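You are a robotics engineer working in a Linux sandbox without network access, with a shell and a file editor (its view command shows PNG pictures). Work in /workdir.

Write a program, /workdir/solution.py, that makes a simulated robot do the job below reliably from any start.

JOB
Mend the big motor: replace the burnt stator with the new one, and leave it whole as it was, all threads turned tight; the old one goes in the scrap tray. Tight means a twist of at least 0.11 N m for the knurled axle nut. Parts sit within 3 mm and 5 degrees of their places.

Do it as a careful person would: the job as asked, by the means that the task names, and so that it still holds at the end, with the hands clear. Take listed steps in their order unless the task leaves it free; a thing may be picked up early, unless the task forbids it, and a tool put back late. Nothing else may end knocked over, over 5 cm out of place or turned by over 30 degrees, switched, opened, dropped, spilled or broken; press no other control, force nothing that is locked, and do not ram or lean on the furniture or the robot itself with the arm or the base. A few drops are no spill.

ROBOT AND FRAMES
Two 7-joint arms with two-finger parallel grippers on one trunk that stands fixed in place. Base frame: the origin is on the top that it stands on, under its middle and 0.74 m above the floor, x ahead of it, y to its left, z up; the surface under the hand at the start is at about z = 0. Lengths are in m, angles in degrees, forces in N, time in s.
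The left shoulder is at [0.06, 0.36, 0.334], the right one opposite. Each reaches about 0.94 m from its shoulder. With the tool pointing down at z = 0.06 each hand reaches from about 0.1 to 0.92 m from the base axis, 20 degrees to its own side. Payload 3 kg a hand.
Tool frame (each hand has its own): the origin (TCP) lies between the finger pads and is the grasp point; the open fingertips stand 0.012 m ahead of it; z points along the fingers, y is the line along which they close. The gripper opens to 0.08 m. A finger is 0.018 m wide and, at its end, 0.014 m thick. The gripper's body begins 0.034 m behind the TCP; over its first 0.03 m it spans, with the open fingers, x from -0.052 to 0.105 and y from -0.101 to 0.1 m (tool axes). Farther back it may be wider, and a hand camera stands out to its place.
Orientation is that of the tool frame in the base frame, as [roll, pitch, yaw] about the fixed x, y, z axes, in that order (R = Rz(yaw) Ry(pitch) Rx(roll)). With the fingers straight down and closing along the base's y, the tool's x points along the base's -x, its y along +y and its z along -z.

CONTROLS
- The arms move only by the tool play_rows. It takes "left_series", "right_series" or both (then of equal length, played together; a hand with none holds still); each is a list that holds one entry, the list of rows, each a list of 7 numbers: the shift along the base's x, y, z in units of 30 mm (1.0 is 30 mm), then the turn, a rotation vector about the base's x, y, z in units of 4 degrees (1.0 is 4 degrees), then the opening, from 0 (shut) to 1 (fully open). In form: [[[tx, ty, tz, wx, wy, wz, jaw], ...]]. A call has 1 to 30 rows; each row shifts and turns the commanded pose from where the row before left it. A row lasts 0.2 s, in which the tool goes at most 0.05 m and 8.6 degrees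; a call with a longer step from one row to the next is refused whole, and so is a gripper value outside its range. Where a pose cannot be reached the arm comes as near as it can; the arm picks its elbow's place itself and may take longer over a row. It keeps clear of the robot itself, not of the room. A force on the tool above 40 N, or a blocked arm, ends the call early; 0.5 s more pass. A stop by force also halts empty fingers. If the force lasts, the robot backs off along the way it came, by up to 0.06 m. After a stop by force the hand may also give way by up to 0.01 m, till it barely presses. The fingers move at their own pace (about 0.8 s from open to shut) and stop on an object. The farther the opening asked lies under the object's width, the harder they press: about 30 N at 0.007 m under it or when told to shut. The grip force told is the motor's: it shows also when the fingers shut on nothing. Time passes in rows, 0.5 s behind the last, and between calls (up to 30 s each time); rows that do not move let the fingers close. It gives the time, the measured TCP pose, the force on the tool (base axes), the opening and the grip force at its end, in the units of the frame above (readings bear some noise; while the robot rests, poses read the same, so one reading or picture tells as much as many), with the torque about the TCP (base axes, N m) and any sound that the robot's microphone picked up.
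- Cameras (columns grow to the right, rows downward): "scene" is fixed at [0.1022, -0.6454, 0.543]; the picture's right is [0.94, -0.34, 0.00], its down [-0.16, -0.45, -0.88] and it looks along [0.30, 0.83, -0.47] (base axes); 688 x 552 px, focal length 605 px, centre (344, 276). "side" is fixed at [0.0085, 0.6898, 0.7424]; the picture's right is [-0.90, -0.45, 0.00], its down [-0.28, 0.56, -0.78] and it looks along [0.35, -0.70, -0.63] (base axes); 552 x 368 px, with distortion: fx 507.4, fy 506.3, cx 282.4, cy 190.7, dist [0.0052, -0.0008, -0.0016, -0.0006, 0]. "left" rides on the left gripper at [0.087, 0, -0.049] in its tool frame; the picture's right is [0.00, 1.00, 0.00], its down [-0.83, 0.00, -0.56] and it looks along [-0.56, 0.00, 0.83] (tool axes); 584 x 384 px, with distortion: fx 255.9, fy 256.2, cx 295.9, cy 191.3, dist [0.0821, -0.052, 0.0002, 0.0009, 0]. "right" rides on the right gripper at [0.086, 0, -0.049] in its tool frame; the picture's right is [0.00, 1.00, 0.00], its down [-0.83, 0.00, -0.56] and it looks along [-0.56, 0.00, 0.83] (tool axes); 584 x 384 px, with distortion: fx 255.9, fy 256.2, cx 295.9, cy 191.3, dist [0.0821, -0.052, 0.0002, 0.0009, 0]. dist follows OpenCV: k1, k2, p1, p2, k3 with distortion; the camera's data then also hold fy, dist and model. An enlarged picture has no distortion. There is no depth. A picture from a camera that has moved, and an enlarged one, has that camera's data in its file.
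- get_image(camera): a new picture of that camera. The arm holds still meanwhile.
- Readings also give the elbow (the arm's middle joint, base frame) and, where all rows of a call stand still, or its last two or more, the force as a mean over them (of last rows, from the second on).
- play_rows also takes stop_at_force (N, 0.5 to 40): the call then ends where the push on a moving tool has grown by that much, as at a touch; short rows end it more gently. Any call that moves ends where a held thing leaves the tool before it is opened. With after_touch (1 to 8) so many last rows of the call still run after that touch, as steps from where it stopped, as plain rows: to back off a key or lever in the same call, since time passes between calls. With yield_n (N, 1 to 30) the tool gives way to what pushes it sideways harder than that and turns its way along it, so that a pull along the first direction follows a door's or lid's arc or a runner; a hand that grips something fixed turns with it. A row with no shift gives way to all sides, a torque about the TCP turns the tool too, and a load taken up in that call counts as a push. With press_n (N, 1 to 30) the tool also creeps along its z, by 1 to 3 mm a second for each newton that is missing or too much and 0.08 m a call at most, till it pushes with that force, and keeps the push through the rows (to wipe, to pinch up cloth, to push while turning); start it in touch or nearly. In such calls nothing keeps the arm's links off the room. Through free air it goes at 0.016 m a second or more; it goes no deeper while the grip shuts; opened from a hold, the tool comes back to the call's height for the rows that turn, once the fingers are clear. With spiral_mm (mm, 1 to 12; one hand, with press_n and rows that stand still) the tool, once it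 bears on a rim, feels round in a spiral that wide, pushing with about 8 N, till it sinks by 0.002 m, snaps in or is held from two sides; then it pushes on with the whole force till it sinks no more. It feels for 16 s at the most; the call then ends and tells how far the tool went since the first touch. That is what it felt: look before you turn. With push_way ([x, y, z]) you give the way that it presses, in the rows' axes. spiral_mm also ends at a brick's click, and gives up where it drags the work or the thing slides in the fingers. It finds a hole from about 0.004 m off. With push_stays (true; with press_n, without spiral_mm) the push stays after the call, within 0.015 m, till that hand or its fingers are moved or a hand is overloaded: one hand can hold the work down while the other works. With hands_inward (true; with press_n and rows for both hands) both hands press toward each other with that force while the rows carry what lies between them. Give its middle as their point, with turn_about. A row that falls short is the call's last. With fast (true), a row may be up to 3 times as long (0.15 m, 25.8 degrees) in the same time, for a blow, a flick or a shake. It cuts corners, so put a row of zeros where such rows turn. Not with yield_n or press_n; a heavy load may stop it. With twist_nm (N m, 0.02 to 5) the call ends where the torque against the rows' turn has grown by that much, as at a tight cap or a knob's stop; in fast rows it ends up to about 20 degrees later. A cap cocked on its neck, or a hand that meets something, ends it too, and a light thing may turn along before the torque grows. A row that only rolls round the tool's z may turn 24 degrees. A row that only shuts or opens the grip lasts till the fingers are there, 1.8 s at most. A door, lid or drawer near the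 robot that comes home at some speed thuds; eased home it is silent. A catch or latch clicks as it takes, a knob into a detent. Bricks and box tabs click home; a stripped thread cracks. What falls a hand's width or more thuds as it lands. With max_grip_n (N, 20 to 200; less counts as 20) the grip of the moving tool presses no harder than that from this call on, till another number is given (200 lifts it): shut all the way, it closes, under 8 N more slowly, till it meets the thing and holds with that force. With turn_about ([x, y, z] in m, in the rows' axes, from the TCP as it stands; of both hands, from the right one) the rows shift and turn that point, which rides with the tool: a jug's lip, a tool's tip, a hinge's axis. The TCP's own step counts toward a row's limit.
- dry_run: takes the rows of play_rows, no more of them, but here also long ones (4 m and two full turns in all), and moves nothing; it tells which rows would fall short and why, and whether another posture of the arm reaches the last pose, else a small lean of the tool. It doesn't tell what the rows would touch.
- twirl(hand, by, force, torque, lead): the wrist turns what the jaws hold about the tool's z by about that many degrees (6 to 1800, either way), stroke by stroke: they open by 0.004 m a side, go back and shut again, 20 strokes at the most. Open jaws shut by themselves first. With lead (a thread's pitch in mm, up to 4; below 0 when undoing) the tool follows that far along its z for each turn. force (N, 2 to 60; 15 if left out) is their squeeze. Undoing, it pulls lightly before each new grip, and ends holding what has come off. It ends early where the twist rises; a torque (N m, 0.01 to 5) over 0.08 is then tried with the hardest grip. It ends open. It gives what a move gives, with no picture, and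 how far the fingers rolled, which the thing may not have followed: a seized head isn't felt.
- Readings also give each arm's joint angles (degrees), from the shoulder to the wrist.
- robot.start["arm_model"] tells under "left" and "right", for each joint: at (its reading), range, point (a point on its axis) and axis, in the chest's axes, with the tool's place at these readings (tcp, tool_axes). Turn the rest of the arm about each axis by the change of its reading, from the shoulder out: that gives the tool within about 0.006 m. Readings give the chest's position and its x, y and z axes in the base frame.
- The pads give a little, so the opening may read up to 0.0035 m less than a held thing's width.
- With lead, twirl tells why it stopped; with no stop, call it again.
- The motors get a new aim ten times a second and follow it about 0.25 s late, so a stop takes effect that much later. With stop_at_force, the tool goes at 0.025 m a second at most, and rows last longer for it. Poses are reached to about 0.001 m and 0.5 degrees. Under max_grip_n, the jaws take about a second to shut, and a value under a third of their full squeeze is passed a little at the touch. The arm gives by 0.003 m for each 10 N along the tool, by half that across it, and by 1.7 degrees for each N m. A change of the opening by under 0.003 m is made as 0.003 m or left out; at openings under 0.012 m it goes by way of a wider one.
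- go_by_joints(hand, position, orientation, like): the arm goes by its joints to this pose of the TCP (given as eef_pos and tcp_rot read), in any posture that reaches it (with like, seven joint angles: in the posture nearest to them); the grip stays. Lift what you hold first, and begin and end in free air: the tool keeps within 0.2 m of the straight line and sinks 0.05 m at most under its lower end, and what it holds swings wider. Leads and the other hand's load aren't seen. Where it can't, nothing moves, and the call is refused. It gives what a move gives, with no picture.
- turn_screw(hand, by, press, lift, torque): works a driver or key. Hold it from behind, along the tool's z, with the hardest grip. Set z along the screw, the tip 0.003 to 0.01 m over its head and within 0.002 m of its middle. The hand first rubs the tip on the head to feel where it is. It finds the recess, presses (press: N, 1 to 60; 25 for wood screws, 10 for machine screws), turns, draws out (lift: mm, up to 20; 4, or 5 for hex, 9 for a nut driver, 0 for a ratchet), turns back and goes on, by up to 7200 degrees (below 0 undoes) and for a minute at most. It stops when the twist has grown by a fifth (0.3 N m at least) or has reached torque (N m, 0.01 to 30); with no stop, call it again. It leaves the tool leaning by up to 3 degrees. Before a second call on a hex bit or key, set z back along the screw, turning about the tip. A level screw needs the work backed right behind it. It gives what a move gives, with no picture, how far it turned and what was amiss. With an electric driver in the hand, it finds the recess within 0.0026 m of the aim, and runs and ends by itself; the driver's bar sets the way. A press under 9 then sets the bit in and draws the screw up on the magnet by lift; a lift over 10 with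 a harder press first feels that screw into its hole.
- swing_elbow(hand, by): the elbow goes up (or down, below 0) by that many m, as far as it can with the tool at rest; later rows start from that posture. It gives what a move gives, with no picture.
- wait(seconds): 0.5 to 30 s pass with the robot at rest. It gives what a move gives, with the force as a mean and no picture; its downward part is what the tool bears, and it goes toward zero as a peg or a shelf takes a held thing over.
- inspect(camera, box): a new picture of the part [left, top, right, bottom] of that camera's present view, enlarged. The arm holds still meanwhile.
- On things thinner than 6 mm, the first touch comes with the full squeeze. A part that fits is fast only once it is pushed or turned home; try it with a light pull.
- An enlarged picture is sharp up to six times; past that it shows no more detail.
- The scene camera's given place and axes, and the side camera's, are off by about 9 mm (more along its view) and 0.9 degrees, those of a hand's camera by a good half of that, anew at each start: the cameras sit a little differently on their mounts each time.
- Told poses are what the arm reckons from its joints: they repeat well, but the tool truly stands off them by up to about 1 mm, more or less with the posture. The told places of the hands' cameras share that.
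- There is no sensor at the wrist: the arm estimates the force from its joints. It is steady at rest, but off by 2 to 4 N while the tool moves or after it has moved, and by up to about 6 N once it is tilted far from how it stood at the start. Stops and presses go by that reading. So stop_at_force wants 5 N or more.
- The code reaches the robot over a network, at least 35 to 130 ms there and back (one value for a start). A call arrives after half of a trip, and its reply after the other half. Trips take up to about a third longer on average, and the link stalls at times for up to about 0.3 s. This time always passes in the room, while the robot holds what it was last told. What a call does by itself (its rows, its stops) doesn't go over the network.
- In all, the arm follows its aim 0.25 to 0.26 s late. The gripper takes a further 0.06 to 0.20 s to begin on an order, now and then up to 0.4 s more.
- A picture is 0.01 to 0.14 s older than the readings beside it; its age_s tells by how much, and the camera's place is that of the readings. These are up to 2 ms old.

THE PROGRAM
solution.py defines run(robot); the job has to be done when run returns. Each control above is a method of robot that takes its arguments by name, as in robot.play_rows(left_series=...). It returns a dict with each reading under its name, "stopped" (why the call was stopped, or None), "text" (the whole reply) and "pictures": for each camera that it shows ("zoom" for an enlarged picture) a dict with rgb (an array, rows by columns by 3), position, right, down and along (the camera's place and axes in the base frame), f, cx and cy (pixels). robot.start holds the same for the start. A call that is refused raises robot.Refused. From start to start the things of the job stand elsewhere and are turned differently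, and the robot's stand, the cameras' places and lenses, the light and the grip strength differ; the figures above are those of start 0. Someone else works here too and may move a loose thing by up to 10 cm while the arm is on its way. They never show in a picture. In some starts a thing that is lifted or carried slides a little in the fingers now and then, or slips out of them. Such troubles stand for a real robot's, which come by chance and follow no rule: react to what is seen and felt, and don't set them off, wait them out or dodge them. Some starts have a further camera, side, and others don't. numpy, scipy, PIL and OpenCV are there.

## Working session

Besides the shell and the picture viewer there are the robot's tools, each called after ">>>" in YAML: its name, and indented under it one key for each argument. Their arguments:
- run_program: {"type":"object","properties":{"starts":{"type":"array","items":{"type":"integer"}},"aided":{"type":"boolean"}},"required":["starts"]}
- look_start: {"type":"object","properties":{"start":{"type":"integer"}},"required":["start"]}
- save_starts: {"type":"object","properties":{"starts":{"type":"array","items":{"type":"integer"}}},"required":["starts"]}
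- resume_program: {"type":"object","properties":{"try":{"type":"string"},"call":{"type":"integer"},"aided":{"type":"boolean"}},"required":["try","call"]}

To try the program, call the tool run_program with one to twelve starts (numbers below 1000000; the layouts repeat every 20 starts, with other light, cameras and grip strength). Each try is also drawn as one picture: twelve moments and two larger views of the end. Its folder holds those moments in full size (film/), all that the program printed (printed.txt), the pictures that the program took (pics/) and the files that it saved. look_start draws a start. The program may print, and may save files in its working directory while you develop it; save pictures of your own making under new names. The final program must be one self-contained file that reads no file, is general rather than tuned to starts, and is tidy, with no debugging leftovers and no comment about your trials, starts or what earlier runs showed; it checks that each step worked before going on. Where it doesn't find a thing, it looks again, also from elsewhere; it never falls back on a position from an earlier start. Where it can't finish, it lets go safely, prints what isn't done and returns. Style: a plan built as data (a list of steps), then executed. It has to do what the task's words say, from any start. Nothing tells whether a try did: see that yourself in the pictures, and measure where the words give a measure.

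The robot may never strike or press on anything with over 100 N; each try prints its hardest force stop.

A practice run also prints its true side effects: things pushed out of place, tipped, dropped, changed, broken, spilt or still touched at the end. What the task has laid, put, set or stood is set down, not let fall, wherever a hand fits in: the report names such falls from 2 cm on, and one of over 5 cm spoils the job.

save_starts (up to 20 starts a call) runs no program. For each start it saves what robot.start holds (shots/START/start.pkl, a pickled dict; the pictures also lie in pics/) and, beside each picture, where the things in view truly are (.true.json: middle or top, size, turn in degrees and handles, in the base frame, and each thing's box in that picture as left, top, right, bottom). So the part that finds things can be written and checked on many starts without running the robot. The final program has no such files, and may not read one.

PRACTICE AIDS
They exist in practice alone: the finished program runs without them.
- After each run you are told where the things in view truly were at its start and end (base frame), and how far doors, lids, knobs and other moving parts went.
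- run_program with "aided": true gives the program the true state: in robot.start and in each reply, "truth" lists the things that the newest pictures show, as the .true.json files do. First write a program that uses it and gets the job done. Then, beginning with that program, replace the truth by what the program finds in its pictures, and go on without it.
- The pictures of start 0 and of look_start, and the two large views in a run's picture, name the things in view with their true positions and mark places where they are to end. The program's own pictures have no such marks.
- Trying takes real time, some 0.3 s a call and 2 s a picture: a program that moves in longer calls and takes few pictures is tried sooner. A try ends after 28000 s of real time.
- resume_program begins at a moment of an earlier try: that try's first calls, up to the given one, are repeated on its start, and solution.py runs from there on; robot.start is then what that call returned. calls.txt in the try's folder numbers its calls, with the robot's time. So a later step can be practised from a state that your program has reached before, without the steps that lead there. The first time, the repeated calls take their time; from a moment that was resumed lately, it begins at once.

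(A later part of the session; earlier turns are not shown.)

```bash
        blocks, outline, spots = bench.blocks(), part_points(part), []
        for distance in np.arange(0.10, 0.30, 0.015):
            for angle in np.arange(0, 360, 0.9 / distance):
                centre = np.array([*(bench.axle + distance * heading(angle)), part.height / 2])
                crowding = sum(max(0, 0.15 - np.linalg.norm(centre - other)) for other in keep_free)
                spots.append((distance + 2 * crowding + strain(np.array([*centre, 90, 0])), centre))
        options = []
        for cost, centre in sorted(spots, key=lambda spot: spot[0]):
            if clearance(centre[None] * [1, 1, 0], blocks) < part.radius + 0.028:
                continue
            for yaw in yaws_at(centre, 15):
                points = centre + outline @ turn("z", yaw + self.grip.spin).T
                if bench.table.is_bare(points, 0.02) and clearance(points * [1, 1, 0], blocks) > 0.02:
                    options.append((cost + abs(yaw - 90) / 4000, self.grip.hand_pose(centre, yaw)))
            if len(options) > 1200:
                break
        return options

    def park(self):
        """Stand the held part on a free spot of the table."""
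        self.check_grip()
        pose = self.best(self.parking_options(), 2 * self.held.radius + 0.016, self.bench.blocks(), 0.008)
        if pose is None:
            raise Unfinished(f"there is no free spot for the {self.held.name}")
        self.set_down(pose[:3] + tool_axes(*pose[3:]) @ self.grip.offset, pose[3])

    def drop_in_tray(self):
        """Stand the held part on the floor of the tray."""
        part = self.held
        self.check_grip()
        for _ in range(TRIES):
            tray, options = self.bench.tray, []
            for yaw in yaws_at(tray.centre):
                for shift in (0, 0.008, 0.016, -0.008):
                    centre = np.array([*(tray.centre[:2] - shift * heading(yaw)), TRAY_FLOOR + part.height / 2])
                    options.append((abs(shift), self.grip.hand_pose(centre, yaw)))
            pose = self.best(options, 2 * part.radius + 0.016, self.bench.blocks(), 0.001)
            if pose is None:
                raise Unfinished("the hand cannot get into the tray")
            self.travel(at_height(pose, 0.14))
            self.bench.tray = self.eyes.find_tray() or tray
            if np.linalg.norm(self.bench.tray.centre - tray.centre) < 0.003:
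                return self.set_down(pose[:3] + tool_axes(*pose[3:]) @ self.grip.offset, pose[3])
        raise Unfinished("the tray does not stay where it is seen")

    def mount(self):
        """Slide the held part down the axle to its seat."""
        part, bench = self.held, self.bench
        seat = bench.on_axle(part, THREAD_START if part is NUT else None)
        over = bench.on_axle(part, AXLE_TOP + 0.006).centre
        self.check_grip()
        yaw = self.motor_yaw(part, self.grip, seat.centre, seat.yaw if part.period else None)
        self.travel(self.grip.hand_pose(over + [0, 0, 0.012], yaw))
        self.check_grip()
        if part.period:
            yaw += wrap(seat.yaw - self.grip.spin - yaw, part.period)
        self.arm.settle(self.grip.hand_pose(over, yaw))
        home = self.grip.hand_pose(seat.centre, yaw)[2]
        for _ in range(4):
            touched = self.arm.feel(home - 0.002)
            print("  insert", touched, round(self.arm.point[2] - home, 4), self.arm.state["right_ft_force"])
            if not touched or self.arm.point[2] < home + (0.008 if part is PROPELLER else 0.002):
                break
            reply = self.arm.press(6 if part is NUT else 8, spiral_mm=4)
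            print("  spiral", reply["stopped"], round(self.arm.point[2] - home, 4))
        else:
            raise Setback("it does not go down the axle")
        if part is PROPELLER:
            reply = self.arm.press(20, rows=12)
            print("  press", reply["stopped"], round(self.arm.point[2] - home, 4), [l for l in reply["text"].split("\n") if "heard" in l])
        if part is NUT:
            self.screw_on()
        self.let_go(bench.on_axle(part))

    def screw_on(self):
        for _ in range(TRIES):
            reply = self.arm.call("twirl", hand="right", by=1800, force=30, lead=THREAD_PITCH, torque=0.15)
            if reply["stopped"]:
                print("  twirl", reply["stopped"])
                return
        raise Setback("the nut does not run up tight")

    def bring(self, part, deliver, arrived):
        """Fetch a part and deliver it, again after each setback, until it is seen to be there."""
        for _ in range(TRIES):
            try:
                if not self.held:
                    self.fetch(part)
                deliver()
                place = self.look_at(part, 90 if part is NUT and arrived == self.is_seated else self.arm.pose[3]) or self.search(part)
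                self.bench.places[part] = place
                if arrived(part, place):
                    return
                print(f"the {part.name} is not in its place yet")
            except Setback as setback:
                print(f"{part.name}: {setback}")
                self.back_off(part)
        raise Unfinished(f"the {part.name} could not be brought to its place")

    def back_off(self, part):
        """After a setback: open the hand unless it still holds the part, and rise."""
        if not self.held or self.arm.gap < 2 * part.radius - 0.005:
            if self.held:
                self.bench.places[part] = Place(np.array([*self.arm.point[:2], part.height / 2]))
            self.held = None
            self.arm.set_gap(2 * part.radius + 0.016)
        self.arm.feel(max(self.arm.point[2], AXLE_TOP + part.hold + 0.02), force=15)

    # ---- checks

    def is_parked(self, part, place):
        return not place.mounted and not place.lying

    def is_in_tray(self, part, place):
        tray = self.bench.tray
        return bool(np.all(np.abs((place.centre - tray.centre) @ tray.axes)[:2] < TRAY_HALF))

    def is_seated(self, part, place):
        return place.mounted and abs(place.centre[2] - part.height / 2 - part.seat) < 0.002

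    # ---- the plan's steps

    def clear_left_arm(self):
        shift = LEFT_ASIDE - self.arm.state["left_eef_pos"]
        count = int(np.linalg.norm(shift) / 0.035) + 1
        row = [float(v) for v in shift / count / 0.03] + [0.0, 0.0, 0.0, 1.0]
        reply = self.arm.call("play_rows", left_series=[[row] * count])
        if np.linalg.norm(LEFT_ASIDE - reply["left_eef_pos"]) > 0.05:
            raise Unfinished("the left arm did not get out of the way")

    def survey(self):
        views = []
        for number, point in enumerate([(0.27, -0.1), (0.27, 0.2), (0.36, 0.05), (0.2, 0.08)]):
            self.look_down_on(point)
            views.append(self.eyes.wide())
            if number and self.eyes.survey(views):
                return
        raise Unfinished("the motor, the new stator and the tray were not all found")

    def calibrate(self):
        views = []
        for z, yaw, lean in ((0.26, 90, 0), (0.17, 0, 0), (0.17, 90, 0), (0.17, 180, 0), (0.2, 180, 30), (0.2, 90, 30)):
            pose = np.array([*self.bench.axle, z, yaw, lean])
            if room(pose, self.shape(), self.bench.blocks()) > 0.01 and self.arm.reaches(self.way_to(pose)):
                self.travel(pose)
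                views.append(self.eyes.close(np.array([*self.bench.axle, 0.05]), 0.2))
        if not self.eyes.calibrate(views):
            raise Unfinished("the motor's plate could not be measured")

    def take_off(self, part):
        self.bring(part, self.park, self.is_parked)

    def scrap(self, part):
        self.bring(part, self.drop_in_tray, self.is_in_tray)

    def put_on(self, part):
        self.bring(part, self.mount, self.is_seated)

    def tighten(self, part):
        """Turn the nut on with the hardest grip, and measure the twist that it bears."""
        for _ in range(TRIES):
            pose = self.locate(part)[1]
            self.arm.set_gap(2 * part.radius + 0.016)
            self.arm.settle(pose)
            self.arm.set_gap(0)
            self.arm.play([[0.0] * 5 + [-0.5, 0.0]] * 6)
            loaded = self.arm.call("wait", seconds=0.5)["right_moment"][2]
            self.arm.set_gap(2 * part.radius + 0.016)
            twist = loaded - self.arm.call("wait", seconds=0.5)["right_moment"][2]
            self.arm.move(at_height(self.arm.pose, AXLE_TOP + 0.045), step=0.02)
            print(f"twist on the nut: {twist:.2f} N m")
            if twist >= TIGHT + 0.02:
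                return
        raise Unfinished("the nut is not tight")

    def withdraw(self):
        self.arm.move(at_height(self.arm.pose, HIGH))


def run(robot):
    job = Job(robot)
    for number, (title, step, *arguments) in enumerate(PLAN):
        print(f"step {number + 1}: {title}")
        try:
            getattr(job, step)(*arguments)
        except (Setback, Unfinished, robot.Refused) as trouble:
            print(f"stopped: {trouble}")
            print("not done: " + "; ".join(title for title, *_ in PLAN[number:]))
            return
    print("done: the motor is whole again with the new stator, and the burnt one is in the tray")
EOF
cat > 50_eyes_truth.py <<'EOF'


class View:
    """A picture with its camera, corrected by the calibration."""

    def __init__(self, picture, correction):
        self.picture = picture
        self.rgb = picture["rgb"]
        self.aim(correction)

    def aim(self, correction):
        axes = np.array([self.picture[name] for name in ("right", "down", "along")]).T
        self.position = self.picture["position"] + axes @ correction[:3]
        self.axes = axes @ Rotation.from_rotvec(correction[3:]).as_matrix()

    def project(self, points):
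        seen = (points - self.position) @ self.axes
        depth = np.maximum(seen[..., 2], 1e-3)
        x, y = seen[..., 0] / depth, seen[..., 1] / depth
        if "dist" in self.picture:
            k1, k2, p1, p2, k3 = self.picture["dist"]
            r2 = np.minimum(x * x + y * y, 2.0)
            gain = 1 + r2 * (k1 + r2 * (k2 + r2 * k3))
            x, y = (x * gain + 2 * p1 * x * y + p2 * (r2 + 2 * x * x),
                    y * gain + 2 * p2 * x * y + p1 * (r2 + 2 * y * y))
        f = self.picture["f"]
        return np.stack([self.picture["cx"] + f * x, self.picture["cy"] + self.picture.get("fy", f) * y], -1) - 0.5


TRUE = {PROPELLER: "large black propeller", NUT: "knurled axle nut", SPACER: "red spacer", BELL: "motor bell",
        BEARING: "ball bearing", COLLAR: "brass collar", BURNT_STATOR: "burnt stator", NEW_STATOR: "new stator"}


class FakeTable:
    def __init__(s, axle): s.far_edge = axle[0] + 0.42; s.axle = axle
    def is_bare(s, points, margin): return points[:, 0].min() > s.axle[0] - 0.3


class Eyes:
    def __init__(self, arm, bench):
        self.arm, self.bench = arm, bench
        self.correction = np.zeros(6)
        start = arm.state["pictures"]["right"]
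        self.mount = {name: arm.axes.T @ start[name] for name in ("right", "down", "along")}
        self.offset = arm.axes.T @ (start["position"] - arm.point)
        self.lens = start
        self.T = {t["name"]: t for t in arm.state.get("truth", [])}

    def note(self, reply):
        self.now = {t["name"]: t for t in reply.get("truth", [])}
        self.T.update(self.now)

    def wide(self):
        reply = self.arm.call("get_image", camera="right"); self.note(reply)
        return View(reply["pictures"]["right"], self.correction)

    def close(self, point, size):
        axes = self.arm.axes
        live = View({**self.lens, **{name: axes @ axis for name, axis in self.mount.items()},
                     "position": self.arm.point + axes @ self.offset}, self.correction)
        frame = np.array(live.rgb.shape[1::-1])
        height = self.lens["f"] * size / max(0.03, (point - live.position) @ live.axes[:, 2])
        extent = frame * np.clip(height / frame[1], 1 / 6, 1)
        corner = np.clip(live.project(point) - extent / 2, 0, frame - extent)
        reply = self.arm.call("inspect", camera="right", box=[int(v) for v in (*corner, *(corner + extent))]); self.note(reply)
        return View(reply["pictures"]["zoom"], self.correction)

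    def true_place(self, part):
        t = self.now.get(TRUE[part])
        if not t: return None
        c = np.array(t["centre"], float)
        if t["tilt"] > 3: print("  TILTED", t)
        mounted = np.linalg.norm(c[:2] - self.bench.axle) < 0.006 and c[2] > 0.045
        if mounted: c[:2] = self.bench.axle
        if not mounted and c[2] < part.height / 2 + 0.001: c[2] = part.height / 2
        return Place(c, t["yaw"], lying=45 < t["tilt"] < 135, mounted=bool(mounted))

    def survey(self, views):
        b, T = self.bench, self.T
        b.axle = np.array(T["motor bell"]["centre"][:2]); b.axle[1] = round((b.axle[1] - 0.0275) / 0.05) * 0.05 + 0.0275
        t = T["lift scrap"]; b.tray = Place(np.array([*t["top"][:2], 0.0]), t["yaw"])
        t = T["motor leaflet"]; yaw = t["yaw"] + 90
        b.leaflet = Place(np.array([*(np.array(t["centre"][:2]) - 0.097 * heading(yaw)), 0]), yaw)
        b.table = FakeTable(b.axle)
        for part in WHOLE_MOTOR + (NEW_STATOR,):
            b.home_yaw[part] = -90.0
        for part in WHOLE_MOTOR:
            b.places[part] = b.on_axle(part)
        t = T["new stator"]; b.places[NEW_STATOR] = Place(np.array(t["centre"]), t["yaw"])
        return True

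    def calibrate(self, views): return True

    def measure(self, part, place):
        self.close(place.centre, max(0.06, 4 * part.radius) if part is not PROPELLER else 0.2)
        seen = self.true_place(part)
        if seen and np.linalg.norm(seen.centre - place.centre) < 0.015: return seen

    def find(self, part, near):
        self.wide()
        seen = self.true_place(part)
        if seen: self.close(seen.centre, 0.08)
        return seen

    def find_tray(self):
        self.wide()
        t = self.T["lift scrap"]
        return Place(np.array([*t["top"][:2], 0.0]), t["yaw"])

    def in_hand(self, part, grip):
        self.close(self.arm.point + self.arm.axes @ grip.offset, max(0.04, 3.2 * part.radius))
        t = self.now.get(TRUE[part])
        if not t: print("  no truth for the held part"); return grip
        off = self.arm.axes.T @ (np.array(t["centre"]) - self.arm.point)
        d = np.linalg.norm(off - grip.offset)
        if d > 0.0017 or t["tilt"] > 1: print("  SLID", np.round(off - grip.offset, 4), t["tilt"])
        if d > 0.02: return None
        spin = t["yaw"] - self.arm.pose[3]
        return replace(grip, offset=off if d > 0.0017 else grip.offset, spin=spin)
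EOF
cat > 90_probe.py <<'EOF'


import inspect as _inspect, pickle as _pickle, time as _time, traceback as _tb
np.set_printoptions(precision=4, suppress=True, linewidth=200)
_plain_run = run


class _Proxy:
    def __init__(s, robot):
        s._r = robot; s.start = robot.start; s.Refused = robot.Refused; s.log = []; s.trace = []; s.n = 0
    def __getattr__(s, name):
        def call(**k):
            r = getattr(s._r, name)(**k); s.n += 1
            fr = [f for f in _inspect.stack(0)[1:9]]
            path = [f.function for f in fr]
            loc = {}
            for f in fr[::-1]:
                for key in ("part", "place", "grip"):
                    v = f.frame.f_locals.get(key)
                    if v is not None: loc[key] = v.name if key == "part" else dict(v.__dict__) if hasattr(v, "__dict__") else v
            if r.get("pictures"):
                pic = dict(list(r["pictures"].values())[0])
                pic["rgb"] = cv2.imencode(".png", np.ascontiguousarray(pic["rgb"]))[1]
                s.log.append(dict(n=s.n, path=path, loc=loc, pic=pic, truth=r.get("truth"),
                                  state={a: b for a, b in r.items() if a.startswith("right_")}))
            heard = [l for l in r["text"].split("\n") if l.startswith("heard")]
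            if "right_eef_pos" in r:
                s.trace.append(f"{s.n:4d} t={r['clock']:6.1f} {name:9s} {'<'.join(path[1:5]):44s} p={r['right_eef_pos']} r={r['right_tcp_rot']} F={r['right_ft_force']} Mz={r['right_moment'][2]} gap={r['right_finger_gap']} g={r['right_grip_force']} q={[int(q) for q in r['right_joint angles']]} {(r['stopped'] or '')[:110]} {heard or ''}")
            else:
                s.trace.append(f"{s.n:4d} {name} {r.get('right hand would fall short', '')[:200]}")
            if heard and "thud" in heard[0]: print("  HEARD", heard, "call", s.n)
            return r
        return call


def run(robot):
    proxy = _Proxy(robot); t0 = _time.time(); c0 = _time.process_time()
    try:
        _plain_run(proxy)
    except Exception:
        print(_tb.format_exc())
    finally:
        _pickle.dump(proxy.log, open("shots.pkl", "wb"))
        open("trace.txt", "w").write("\n".join(proxy.trace))
        print(f"calls {proxy.n}, pictures {len(proxy.log)}, real {_time.time() - t0:.0f} s, cpu {_time.process_time() - c0:.0f} s")
EOF
cat 10_data.py 20_arm.py 30_bench.py 50_eyes_truth.py 60_job.py 90_probe.py > /workdir/solution.py; cd /workdir; python3 -c "import solution"; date
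```

```text
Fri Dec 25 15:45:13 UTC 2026
```

>>> run_program:
  starts: [7]
  aided: true

```text
start 7: the program ran to its end; ended at 462 s after 254 calls; force stops 0; side effects: none; picture: runs/017_start7/film.png
truly, at the start (base frame, m): new stator middle [0.246, 0.199, 0.007], turned -68.0 degrees; motor bell middle [0.291, 0.078, 0.07], turned -90.0 degrees; large black propeller middle [0.291, 0.077, 0.108], turned -90.0 degrees; lift scrap top [0.291, -0.17, 0.004], turned 78.0 degrees; motor leaflet middle [0.561, 0.057, 0.133], turned -110.0 degrees; scrap tray middle [0.291, -0.17, 0.014], turned 78.0 degrees
truly, at the end (base frame, m): new stator middle [0.246, 0.199, 0.007], turned -68.0 degrees; brass collar middle [0.058, 0.171, 0.004], turned -73.0 degrees; ball bearing middle [0.365, -0.029, 0.004], turned 180.0 degrees; motor bell middle [0.135, 0.109, 0.02], turned -90.0 degrees; knurled axle nut middle [0.193, 0.063, 0.006], turned 136.0 degrees; large black propeller middle [0.389, 0.165, 0.024], turned -90.0 degrees; burnt stator middle [0.291, 0.078, 0.056], turned -90.0 degrees; lift scrap top [0.291, -0.17, 0.004], turned 78.0 degrees; scrap tray middle [0.291, -0.17, 0.014], turned 78.0 degrees
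step 1: move the left arm aside
step 2: find the motor, the new stator and the tray
step 3: calibrate the hand camera on the motor
step 4: pull off the propeller
step 5: unscrew the knurled nut
  SLID [0.0005 0.0007 0.0054] 0
step 6: take off the red spacer
step 7: take off the bell
step 8: take off the bearing
step 9: take off the brass collar
brass collar: it slipped out of the fingers
step 10: put the burnt stator in the scrap tray
stopped: the hand cannot get at the motor with the burnt stator
not done: put the burnt stator in the scrap tray; fit the new stator; fit the brass collar; fit the bearing; fit the bell; fit the red spacer; screw on the knurled nut; turn the nut tight; push on the propeller; take the hand clear
calls 254, pictures 35, real 171 s, cpu 12 s
```

```bash
cd /workdir; sed -n '1,75p' runs/017_start7/trace.txt | cut -c1-290; echo ...; tail -62 runs/017_start7/trace.txt | cut -c1-300
```

```text
   1 t=   4.2 play_rows clear_left_arm<run<run<<module>              p=[0.5025, -0.124, 0.4001] r=[180.0, -0.1, -180.0] F=[0.1, 0.0, 1.0] Mz=-0.01 gap=0.08 g=0.1 q=[21, -10, 6, 120, 1, 70, 27]  
   2 dry_run 
   3 t=   8.0 play_rows play<move<travel<look_down_on                p=[0.2703, -0.0552, 0.4005] r=[179.9, -34.2, -90.1] F=[4.3, 0.1, 2.4] Mz=0.1 gap=0.08 g=0.2 q=[40, -14, 20, 122, -11, 101, -29]  
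   4 t=   9.6 play_rows play<move<travel<look_down_on                p=[0.2698, -0.0553, 0.3297] r=[-179.8, -33.8, -89.9] F=[2.7, -0.7, 2.7] Mz=0.25 gap=0.08 g=0.0 q=[40, -12, 21, 130, -11, 90, -26]  
   5 get_image 
   6 dry_run 
   7 t=  13.3 play_rows play<move<travel<look_down_on                p=[0.3138, 0.2006, 0.3291] r=[-179.8, -34.1, 179.8] F=[2.4, -0.8, 0.3] Mz=-0.05 gap=0.08 g=0.0 q=[41, 24, 18, 88, 21, 87, 55]  
   8 get_image 
   9 dry_run 
  10 t=  17.5 play_rows play<move<travel<calibrate                   p=[0.2907, 0.0772, 0.3297] r=[179.7, 0.1, -89.6] F=[2.1, 0.0, -1.5] Mz=-0.05 gap=0.08 g=0.0 q=[40, -9, 20, 129, 4, 59, -31]  
  11 t=  18.9 play_rows play<move<travel<calibrate                   p=[0.2909, 0.0766, 0.2598] r=[180.0, 0.0, -90.1] F=[1.0, 0.0, -0.5] Mz=-0.03 gap=0.08 g=0.1 q=[40, -4, 21, 134, 2, 49, -29]  
  12 inspect 
  13 dry_run 
  14 t=  22.6 play_rows play<move<travel<calibrate                   p=[0.2907, 0.0781, 0.2601] r=[-180.0, 0.1, 180.0] F=[-0.5, -1.0, -1.1] Mz=0.01 gap=0.08 g=0.1 q=[36, -4, 25, 134, 2, 49, 60]  
  15 t=  24.3 play_rows play<move<travel<calibrate                   p=[0.2908, 0.0776, 0.1701] r=[-179.9, 0.0, -179.9] F=[1.6, 0.2, 2.1] Mz=-0.04 gap=0.08 g=0.0 q=[36, 6, 25, 138, -5, 36, 65]  
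  16 inspect 
  17 dry_run 
  18 t=  28.0 play_rows play<move<travel<calibrate                   p=[0.2907, 0.0778, 0.1701] r=[-179.9, 0.0, -90.3] F=[0.8, -0.8, 0.4] Mz=0.07 gap=0.08 g=0.1 q=[29, 7, 32, 138, -6, 36, -22]  
  19 inspect 
  20 dry_run 
  21 t=  31.7 play_rows play<move<travel<calibrate                   p=[0.2911, 0.0779, 0.1697] r=[-180.0, -0.1, 0.2] F=[0.2, -1.0, 0.3] Mz=-0.05 gap=0.08 g=0.1 q=[20, 8, 40, 138, -8, 36, -111]  
  22 inspect 
  23 dry_run 
  24 t=  33.2 play_rows play<move<travel<calibrate                   p=[0.2906, 0.0779, 0.2002] r=[-180.0, -0.1, 0.1] F=[2.3, -1.2, -1.3] Mz=-0.09 gap=0.08 g=0.1 q=[20, 3, 42, 137, -3, 40, -115]  
  25 t=  35.1 play_rows play<move<travel<calibrate                   p=[0.2916, 0.078, 0.2007] r=[179.9, -30.0, -0.1] F=[0.4, 0.2, -1.0] Mz=-0.01 gap=0.08 g=0.0 q=[24, 1, 42, 141, -51, 36, -70]  
  26 inspect 
  27 dry_run 
  28 t=  38.8 play_rows play<move<travel<calibrate                   p=[0.2911, 0.0773, 0.2005] r=[-179.9, -29.8, -90.1] F=[1.5, 0.0, -0.3] Mz=0.21 gap=0.08 g=0.0 q=[34, 19, 33, 114, -21, 79, -10]  
  29 inspect 
  30 dry_run 
  31 t=  40.9 play_rows play<move<travel<look_at                     p=[0.2915, 0.0772, 0.2004] r=[-179.9, -0.1, -89.8] F=[1.7, 0.4, 0.3] Mz=-0.02 gap=0.08 g=0.0 q=[25, 2, 36, 137, -2, 40, -26]  
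  32 t=  42.4 play_rows play<move<travel<look_at                     p=[0.2909, 0.0779, 0.1513] r=[-179.9, -0.2, -89.7] F=[0.2, -1.3, 1.1] Mz=0.09 gap=0.08 g=0.0 q=[26, 10, 34, 138, -10, 33, -20]  
  33 inspect 
  34 t=  43.5 play_rows play<set_gap<fetch<bring                     p=[0.291, 0.0777, 0.1512] r=[-179.9, -0.2, -90.2] F=[0.1, -1.1, 1.1] Mz=0.06 gap=0.0541 g=0.1 q=[27, 10, 34, 138, -10, 33, -19]  
  35 t=  44.5 play_rows play<set_gap<fetch<bring                     p=[0.291, 0.0777, 0.1512] r=[-179.9, -0.2, -90.2] F=[0.1, -1.1, 1.1] Mz=0.06 gap=0.0541 g=0.1 q=[27, 10, 34, 138, -10, 33, -19]  
  36 t=  47.6 play_rows play<feel<fetch<bring                        p=[0.2913, 0.0774, 0.106] r=[-179.9, -0.2, -90.2] F=[0.5, -0.1, 1.6] Mz=-0.01 gap=0.0541 g=0.0 q=[29, 17, 30, 137, -18, 28, -14]  
  37 t=  48.6 play_rows play<settle<fetch<bring                      p=[0.2913, 0.0772, 0.106] r=[179.9, 0.3, -89.7] F=[1.2, -0.2, 1.3] Mz=0.08 gap=0.0541 g=0.1 q=[29, 17, 30, 138, -18, 27, -15]  
  38 t=  49.6 play_rows play<settle<fetch<bring                      p=[0.2899, 0.078, 0.106] r=[-179.9, -0.2, -90.3] F=[1.8, -1.0, -0.5] Mz=-0.01 gap=0.0541 g=0.1 q=[30, 17, 30, 137, -18, 28, -14]  
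  39 t=  50.7 play_rows play<settle<fetch<bring                      p=[0.291, 0.0772, 0.1059] r=[179.9, 0.3, -89.7] F=[0.6, -1.1, -0.6] Mz=-0.01 gap=0.0541 g=0.0 q=[29, 17, 30, 138, -18, 27, -15]  
  40 t=  52.4 play_rows play<set_gap<fetch<bring                     p=[0.2911, 0.0772, 0.1059] r=[180.0, 0.3, -89.7] F=[0.7, -1.0, -0.4] Mz=-0.01 gap=0.0374 g=36.5 q=[29, 17, 30, 138, -18, 27, -15]  
  41 t=  53.4 play_rows play<set_gap<fetch<bring                     p=[0.2911, 0.0772, 0.1059] r=[180.0, 0.3, -89.7] F=[0.7, -1.0, -0.4] Mz=-0.01 gap=0.0374 g=35.9 q=[29, 17, 30, 138, -18, 27, -15]  
  42 t=  56.3 play_rows play<feel<fetch<bring                        p=[0.2916, 0.077, 0.1478] r=[180.0, 0.3, -89.7] F=[-0.5, 0.1, -1.7] Mz=-0.05 gap=0.0374 g=35.4 q=[26, 10, 34, 138, -10, 32, -20]  ['heard: pop']
  43 inspect 
  44 dry_run 
  45 t=  60.8 play_rows play<move<travel<set_down                    p=[0.3883, 0.1641, 0.1471] r=[179.9, -0.1, -90.0] F=[-1.0, -0.2, 0.3] Mz=0.19 gap=0.0374 g=36.0 q=[31, 29, 28, 111, -19, 44, -19]  
  46 t=  62.5 play_rows play<move<travel<set_down                    p=[0.3877, 0.1638, 0.0569] r=[179.9, 0.0, -90.0] F=[0.1, -0.1, 0.4] Mz=0.14 gap=0.0374 g=36.1 q=[34, 39, 23, 110, -25, 35, -15]  
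  47 inspect 
  48 t=  64.1 play_rows play<move<set_down<park                      p=[0.3888, 0.1637, 0.0342] r=[179.9, 0.0, -90.0] F=[0.7, -0.3, -0.9] Mz=0.05 gap=0.0374 g=36.0 q=[35, 41, 22, 109, -26, 34, -15]  
  49 t=  65.8 play_rows play<feel<set_down<park                      p=[0.3887, 0.1641, 0.0212] r=[179.9, 0.0, -90.0] F=[1.2, -1.4, 0.1] Mz=0.12 gap=0.0374 g=35.6 q=[36, 43, 21, 108, -27, 33, -14] stopped in row 4 (right hand): the force on the tool changed by as much as was asked; the com
  50 t=  67.0 play_rows play<set_gap<let_go<set_down                 p=[0.3887, 0.1641, 0.0212] r=[179.9, 0.0, -90.0] F=[1.4, -1.3, -0.1] Mz=0.1 gap=0.0534 g=0.0 q=[36, 43, 21, 108, -27, 33, -14]  
  51 t=  68.0 play_rows play<set_gap<let_go<set_down                 p=[0.3887, 0.1641, 0.0212] r=[179.9, 0.0, -90.0] F=[1.4, -1.3, -0.1] Mz=0.11 gap=0.0534 g=0.0 q=[36, 43, 21, 108, -27, 33, -14]  
  52 t=  69.6 play_rows play<move<let_go<set_down                    p=[0.3888, 0.1636, 0.0771] r=[179.9, 0.0, -90.0] F=[1.3, -0.6, -0.7] Mz=-0.01 gap=0.0534 g=0.2 q=[33, 36, 24, 110, -23, 37, -16]  
  53 t=  70.9 play_rows play<move<travel<look_at                     p=[0.3884, 0.164, 0.0702] r=[179.9, -0.1, -90.0] F=[1.5, -0.3, 2.6] Mz=0.1 gap=0.0534 g=0.0 q=[34, 37, 24, 110, -24, 37, -16]  
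  54 inspect 
  55 dry_run 
  56 t=  72.8 play_rows play<move<travel<look_at                     p=[0.3885, 0.1638, 0.157] r=[-179.6, 0.1, -90.0] F=[0.4, 0.7, -1.1] Mz=-0.06 gap=0.0534 g=0.0 q=[30, 27, 28, 111, -18, 44, -19]  
  57 t=  74.6 play_rows play<move<travel<look_at                     p=[0.2913, 0.0769, 0.157] r=[179.9, -0.3, -90.1] F=[1.8, 1.3, 0.1] Mz=-0.09 gap=0.0534 g=0.0 q=[26, 9, 35, 138, -9, 34, -21]  
  58 inspect 
  59 t=  75.8 play_rows play<set_gap<fetch<bring                     p=[0.2914, 0.0771, 0.157] r=[179.8, -0.4, -90.1] F=[1.6, 1.3, 0.1] Mz=-0.1 gap=0.0374 g=0.1 q=[26, 9, 35, 138, -9, 35, -21]  
  60 t=  76.9 play_rows play<set_gap<fetch<bring                     p=[0.2914, 0.0772, 0.157] r=[179.8, -0.4, -90.1] F=[1.6, 1.2, 0.1] Mz=-0.08 gap=0.0374 g=0.1 q=[26, 9, 35, 138, -9, 35, -21]  
  61 t=  78.3 play_rows play<move<settle<fetch                       p=[0.2903, 0.0779, 0.1312] r=[-179.8, 0.2, -90.1] F=[0.7, -0.6, 0.6] Mz=0.05 gap=0.0374 g=0.1 q=[27, 13, 33, 138, -14, 30, -17]  
  62 t=  79.3 play_rows play<settle<fetch<bring                      p=[0.2908, 0.0769, 0.1313] r=[179.7, 0.1, -90.1] F=[0.6, -0.2, 0.4] Mz=0.03 gap=0.0374 g=0.0 q=[27, 13, 33, 138, -13, 31, -18]  
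  63 t=  80.4 play_rows play<settle<fetch<bring                      p=[0.2913, 0.0781, 0.1314] r=[-179.7, -0.2, -90.1] F=[0.6, 0.2, -1.7] Mz=0.07 gap=0.0374 g=0.2 q=[28, 13, 32, 138, -14, 31, -17]  
  64 t=  81.4 play_rows play<settle<fetch<bring                      p=[0.2911, 0.0771, 0.1303] r=[179.9, 0.0, -89.7] F=[1.2, 1.0, -1.3] Mz=0.08 gap=0.0374 g=0.1 q=[27, 13, 33, 138, -14, 31, -18]  
  65 t=  83.0 play_rows play<feel<fetch<bring                        p=[0.2907, 0.077, 0.1129] r=[179.9, 0.0, -89.7] F=[1.8, 0.5, 1.9] Mz=0.16 gap=0.0374 g=0.1 q=[28, 16, 31, 138, -17, 29, -15]  
  66 t=  84.0 play_rows play<settle<fetch<bring                      p=[0.2915, 0.078, 0.1121] r=[179.9, 0.0, -90.2] F=[2.4, 0.1, 2.1] Mz=0.16 gap=0.0374 g=0.1 q=[29, 16, 31, 137, -17, 29, -15]  
  67 t=  85.1 play_rows play<settle<fetch<bring                      p=[0.2915, 0.0781, 0.112] r=[179.9, 0.0, -89.7] F=[2.2, -0.2, 2.2] Mz=0.15 gap=0.0374 g=0.0 q=[29, 16, 31, 137, -17, 29, -15]  
  68 t=  86.1 play_rows play<settle<fetch<bring                      p=[0.2906, 0.0769, 0.113] r=[-179.6, 0.1, -90.2] F=[2.1, 0.2, 1.2] Mz=0.06 gap=0.0374 g=0.1 q=[29, 16, 31, 138, -17, 28, -14]  
  69 t= 158.5 twirl     unscrew<fetch<bring<take_off                 p=[0.2904, 0.0773, 0.118] r=[179.5, -0.2, 110.8] F=[1.0, 1.6, 0.1] Mz=-0.04 gap=0.0339 g=0.1 q=[-7, 34, 66, 135, -51, 41, -193]  
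  70 t= 231.0 twirl     unscrew<fetch<bring<take_off                 p=[0.291, 0.0773, 0.1235] r=[180.0, -0.6, 111.1] F=[0.2, 0.9, -0.5] Mz=-0.01 gap=0.0336 g=0.1 q=[-9, 35, 68, 135, -51, 42, -193]  
  71 t= 262.6 twirl     unscrew<fetch<bring<take_off                 p=[0.2907, 0.0774, 0.1302] r=[-180.0, -0.6, 111.2] F=[0.9, 0.5, -0.9] Mz=-0.11 gap=0.0205 g=27.9 q=[-10, 35, 70, 135, -50, 43, -194] it has come off its thread and is still held 
  72 t= 263.5 play_rows play<set_gap<fetch<bring                     p=[0.2907, 0.0772, 0.1308] r=[-180.0, -0.6, 111.2] F=[0.7, -0.1, -0.9] Mz=-0.11 gap=0.0205 g=36.0 q=[-10, 35, 70, 135, -50, 43, -194]  
  73 t= 264.5 play_rows play<set_gap<fetch<bring                     p=[0.2907, 0.0772, 0.1309] r=[-180.0, -0.6, 111.2] F=[0.7, -0.1, -1.0] Mz=-0.12 gap=0.0205 g=35.5 q=[-10, 35, 70, 135, -50, 43, -194]  
  74 t= 266.5 play_rows play<feel<fetch<bring                        p=[0.2906, 0.0772, 0.1579] r=[-180.0, -0.6, 111.2] F=[1.4, -0.3, -2.3] Mz=-0.02 gap=0.0205 g=35.4 q=[-15, 33, 76, 135, -47, 46, -196]  
  75 inspect 
...
 193 inspect 
 194 t= 415.6 play_rows play<move<set_down<park                      p=[0.0369, 0.1548, 0.0263] r=[-179.9, 0.1, -59.8] F=[0.9, -0.4, 0.4] Mz=0.09 gap=0.0131 g=0.1 q=[45, 40, 41, 127, -55, 31, 10]  
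 195 t= 416.1 play_rows play<feel<set_down<park                      p=[0.0369, 0.1548, 0.025] r=[-179.9, 0.1, -59.9] F=[1.1, -0.9, 0.6] Mz=0.1 gap=0.0 g=26.4 q=[45, 40, 41, 127, -55, 31, 10] stopped in row 1 (right hand): the held thing left the tool; the commanded pose is now the measured one 
 196 t= 417.3 play_rows play<set_gap<back_off<bring                  p=[0.0368, 0.1548, 0.025] r=[-179.9, 0.1, -59.9] F=[1.0, -0.9, 0.8] Mz=0.1 gap=0.0358 g=0.1 q=[45, 40, 41, 127, -55, 31, 10]  
 197 t= 418.4 play_rows play<set_gap<back_off<bring                  p=[0.0368, 0.1549, 0.025] r=[-179.9, 0.1, -59.9] F=[1.1, -0.8, 0.8] Mz=0.11 gap=0.0358 g=0.1 q=[45, 40, 41, 127, -55, 31, 10]  
 198 t= 425.0 play_rows play<feel<back_off<bring                     p=[0.0371, 0.1541, 0.1416] r=[-179.9, 0.1, -59.9] F=[1.1, 0.0, -0.9] Mz=0.03 gap=0.0358 g=0.2 q=[30, 26, 60, 132, -36, 39, -1]  
 199 t= 425.8 play_rows play<feel<back_off<bring                     p=[0.037, 0.1548, 0.146] r=[-179.9, 0.1, -59.8] F=[0.7, 0.1, -2.3] Mz=-0.02 gap=0.0358 g=0.2 q=[29, 25, 61, 132, -36, 40, -2]  
 200 dry_run 
 201 t= 427.6 play_rows play<move<travel<look_at                     p=[0.0366, 0.1543, 0.07] r=[180.0, 0.1, -59.9] F=[-0.2, 1.0, 1.0] Mz=0.14 gap=0.0358 g=0.0 q=[40, 34, 47, 130, -48, 34, 5]  
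 202 inspect 
 203 t= 428.6 play_rows play<set_gap<fetch<bring                     p=[0.0367, 0.1542, 0.0702] r=[-179.9, 0.1, -59.9] F=[-0.1, 1.1, 0.9] Mz=0.15 gap=0.0358 g=0.1 q=[40, 34, 47, 130, -48, 34, 5]  
 204 t= 429.6 play_rows play<set_gap<fetch<bring                     p=[0.0367, 0.1542, 0.0702] r=[-179.9, 0.1, -59.9] F=[-0.1, 1.1, 0.9] Mz=0.15 gap=0.0358 g=0.0 q=[40, 34, 47, 130, -48, 34, 5]  
 205 t= 431.2 play_rows play<move<settle<fetch                       p=[0.0376, 0.1559, 0.0274] r=[-180.0, 0.0, -60.3] F=[0.3, 0.5, -0.8] Mz=-0.04 gap=0.0358 g=0.1 q=[45, 40, 42, 127, -54, 32, 10]  
 206 t= 432.3 play_rows play<settle<fetch<bring                      p=[0.0369, 0.1545, 0.0283] r=[180.0, 0.0, -59.8] F=[0.4, 0.4, 0.6] Mz=-0.04 gap=0.0358 g=0.0 q=[45, 40, 42, 128, -54, 32, 9]  
 207 t= 433.3 play_rows play<settle<fetch<bring                      p=[0.0364, 0.1555, 0.0283] r=[180.0, 0.0, -59.8] F=[0.5, 0.6, 0.5] Mz=-0.02 gap=0.0358 g=0.0 q=[45, 40, 42, 127, -54, 32, 9]  
 208 t= 434.4 play_rows play<settle<fetch<bring                      p=[0.0376, 0.1548, 0.0282] r=[180.0, 0.0, -60.3] F=[0.5, 1.4, -0.1] Mz=-0.02 gap=0.0358 g=0.1 q=[45, 40, 42, 128, -54, 32, 10]  
 209 t= 435.8 play_rows play<feel<fetch<bring                        p=[0.038, 0.1546, 0.0137] r=[180.0, 0.0, -60.3] F=[1.4, -0.3, 0.7] Mz=0.01 gap=0.0358 g=0.0 q=[46, 42, 40, 127, -56, 31, 11]  
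 210 t= 437.0 play_rows play<move<settle<fetch                       p=[0.0365, 0.1551, 0.0139] r=[-180.0, 0.0, -59.8] F=[2.2, 0.3, -0.2] Mz=0.01 gap=0.0358 g=0.0 q=[46, 42, 40, 126, -56, 31, 10]  
 211 t= 438.1 play_rows play<settle<fetch<bring                      p=[0.0365, 0.1552, 0.0139] r=[-180.0, 0.0, -60.3] F=[1.9, 0.2, 0.1] Mz=-0.01 gap=0.0358 g=0.1 q=[46, 42, 40, 126, -56, 31, 11]  
 212 t= 439.1 play_rows play<settle<fetch<bring                      p=[0.0376, 0.1556, 0.0139] r=[180.0, 0.0, -59.8] F=[1.0, 0.1, -0.2] Mz=0.03 gap=0.0358 g=0.1 q=[46, 42, 40, 126, -56, 31, 10]  
 213 t= 440.1 play_rows play<settle<fetch<bring                      p=[0.0368, 0.1542, 0.0146] r=[180.0, 0.0, -59.8] F=[0.9, 0.8, -0.9] Mz=-0.03 gap=0.0358 g=0.0 q=[46, 41, 40, 127, -56, 31, 10]  
 214 t= 441.3 play_rows play<set_gap<fetch<bring                     p=[0.0368, 0.1542, 0.0145] r=[-180.0, 0.0, -60.3] F=[0.5, 1.2, -0.7] Mz=0.03 gap=0.0179 g=36.1 q=[46, 41, 40, 127, -56, 31, 11]  
 215 t= 442.4 play_rows play<set_gap<fetch<bring                     p=[0.0368, 0.1542, 0.0145] r=[-180.0, 0.0, -60.3] F=[0.6, 1.2, -0.8] Mz=0.03 gap=0.0179 g=36.1 q=[46, 41, 40, 127, -56, 31, 11]  
 216 t= 444.7 play_rows play<feel<fetch<bring                        p=[0.0369, 0.1537, 0.0445] r=[-180.0, 0.0, -60.2] F=[1.5, -0.2, -2.6] Mz=-0.06 gap=0.0179 g=35.4 q=[43, 38, 44, 129, -52, 32, 8]  
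 217 inspect 
 218 dry_run row 2, 3, 4 (row 2: the arm would meet the other arm; short by 0.019 m and 13.0 degrees; another posture of the arm reaches the last pose)
 219 dry_run 
 220 t= 447.4 play_rows play<move<travel<set_down                    p=[0.0366, 0.1539, 0.0497] r=[-180.0, 0.0, -60.3] F=[0.7, -0.7, -1.7] Mz=-0.08 gap=0.0179 g=36.1 q=[42, 37, 45, 129, -51, 33, 8]  
 221 t= 448.8 play_rows play<move<travel<set_down                    p=[0.0591, 0.1701, 0.0492] r=[179.8, -0.2, -74.8] F=[-0.1, -0.8, -0.2] Mz=0.03 gap=0.0179 g=35.5 q=[43, 37, 42, 126, -48, 33, 17]  
 222 inspect 
 223 t= 450.4 play_rows play<move<set_down<park                      p=[0.0579, 0.1694, 0.0255] r=[179.8, -0.2, -74.7] F=[1.2, 0.4, -0.6] Mz=0.03 gap=0.0179 g=35.9 q=[46, 40, 39, 125, -51, 31, 19]  
 224 t= 452.0 play_rows play<feel<set_down<park                      p=[0.0583, 0.1693, 0.0142] r=[179.8, -0.1, -74.7] F=[1.1, -1.2, 0.1] Mz=0.05 gap=0.0179 g=36.0 q=[47, 41, 37, 124, -52, 30, 20] stopped in row 4 (right hand): the force on the tool changed by as much as was asked; the commanded pos
 225 t= 453.3 play_rows play<set_gap<let_go<set_down                 p=[0.0583, 0.1693, 0.0141] r=[179.8, -0.1, -74.7] F=[1.1, -1.2, 0.2] Mz=0.05 gap=0.0358 g=0.0 q=[47, 41, 37, 124, -52, 30, 20]  
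 226 t= 454.3 play_rows play<set_gap<let_go<set_down                 p=[0.0583, 0.1693, 0.0141] r=[179.8, -0.1, -74.7] F=[1.1, -1.2, 0.2] Mz=0.05 gap=0.0358 g=0.1 q=[47, 41, 37, 124, -52, 30, 20]  
 227 t= 455.9 play_rows play<move<let_go<set_down                    p=[0.058, 0.1688, 0.059] r=[-179.6, -0.1, -74.7] F=[2.0, 2.0, -1.0] Mz=-0.14 gap=0.0358 g=0.1 q=[43, 35, 43, 127, -46, 33, 17]  
 228 t= 457.2 play_rows play<move<travel<look_at                     p=[0.0584, 0.1693, 0.0701] r=[179.9, -0.1, -74.7] F=[0.4, 0.4, -0.8] Mz=-0.04 gap=0.0358 g=0.0 q=[42, 34, 44, 127, -44, 34, 15]  
 229 inspect 
 230 dry_run row 1, 2, 3, 4, 5 (row 1: the arm would meet the other arm; short by 0.117 m and 0.0 degrees; another posture of the arm reaches the last pose)
 231 dry_run row 1, 2, 3, 4, 5 (row 1: the arm would meet the other arm; short by 0.117 m and 0.0 degrees; another posture of the arm reaches the last pose)
 232 dry_run row 1, 2, 3, 4, 5 (row 1: the arm would meet the other arm; short by 0.047 m and 0.0 degrees; another posture of the arm reaches the last pose)
 233 dry_run row 1, 2, 3, 4, 5 (row 1: the arm would meet the other arm; short by 0.108 m and 0.0 degrees; another posture of the arm reaches the last pose)
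 234 dry_run row 1, 2, 3, 4, 5 (row 1: the arm would meet the other arm; short by 0.047 m and 0.0 degrees; another posture of the arm reaches the last pose)
 235 dry_run row 1, 2, 3, 4, 5 (row 1: the arm would meet the other arm; short by 0.108 m and 0.0 degrees; another posture of the arm reaches the last pose)
 236 dry_run row 1, 2, 3, 4, 5 (row 1: the arm would meet the other arm; short by 0.047 m and 0.0 degrees; another posture of the arm reaches the last pose)
 237 dry_run row 1, 2, 3, 4, 5 (row 1: the arm would meet the other arm; short by 0.108 m and 0.0 degrees; another posture of the arm reaches the last pose)
 238 dry_run row 1, 2, 3, 4, 5 (row 1: the arm would meet the other arm; short by 0.047 m and 0.0 degrees; another posture of the arm reaches the last pose)
 239 dry_run row 1, 2, 3, 4, 5 (row 1: the arm would meet the other arm; short by 0.125 m and 0.0 degrees; another posture of the arm reaches the last pose)
 240 dry_run row 1, 2, 3, 4, 5 (row 1: the arm would meet the other arm; short by 0.047 m and 0.0 degrees; another posture of the arm reaches the last pose)
 241 dry_run row 1, 2, 3, 4, 5 (row 1: the arm would meet the other arm; short by 0.125 m and 0.0 degrees; another posture of the arm reaches the last pose)
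 242 dry_run row 1, 2, 3, 4, 5 (row 1: the arm would meet the other arm; short by 0.047 m and 0.0 degrees; another posture of the arm reaches the last pose)
 243 dry_run row 1, 2, 3, 4, 5 (row 1: the arm would meet the other arm; short by 0.125 m and 0.0 degrees; another posture of the arm reaches the last pose)
 244 dry_run row 1, 2, 3, 4, 5 (row 1: the arm would meet the other arm; short by 0.047 m and 0.0 degrees; another posture of the arm reaches the last pose)
 245 dry_run row 1, 2, 3, 4, 5, 6 (row 1: the arm would meet the other arm; short by 0.125 m and 0.0 degrees; another posture of the arm reaches the last pose)
 246 dry_run row 1, 2, 3, 4, 5 (row 1: the arm would meet the other arm; short by 0.117 m and 0.0 degrees; another posture of the arm reaches the last pose)
 247 dry_run row 1, 2, 3, 4, 5, 6 (row 1: the arm would meet the other arm; short by 0.125 m and 0.0 degrees; another posture of the arm reaches the last pose)
 248 dry_run row 1, 2, 3, 4, 5 (row 1: the arm would meet the other arm; short by 0.117 m and 0.0 degrees; another posture of the arm reaches the last pose)
 249 dry_run row 1, 2, 3, 4, 5, 6 (row 1: the arm would meet the other arm; short by 0.125 m and 0.0 degrees; another posture of the arm reaches the last pose)
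 250 dry_run row 1, 2, 3, 4, 5 (row 1: the arm would meet the other arm; short by 0.108 m and 0.0 degrees; another posture of the arm reaches the last pose)
 251 dry_run row 1, 2, 3, 4, 5, 6 (row 1: the arm would meet the other arm; short by 0.117 m and 0.0 degrees; another posture of the arm reaches the last pose)
 252 dry_run row 1, 2, 3, 4, 5, 6 (row 1: the arm would meet the other arm; short by 0.125 m and 0.0 degrees; another posture of the arm reaches the last pose)
 253 dry_run row 1, 2, 3, 4, 5, 6, 7 (row 1: the arm would meet the other arm; short by 0.117 m and 0.0 degrees; another posture of the arm reaches the last pose)
 254 dry_run row 1, 2, 3, 4 (row 1: the arm would meet the other arm; short by 0.125 m and 0.0 degrees; another posture of the arm reaches the last pose)
```

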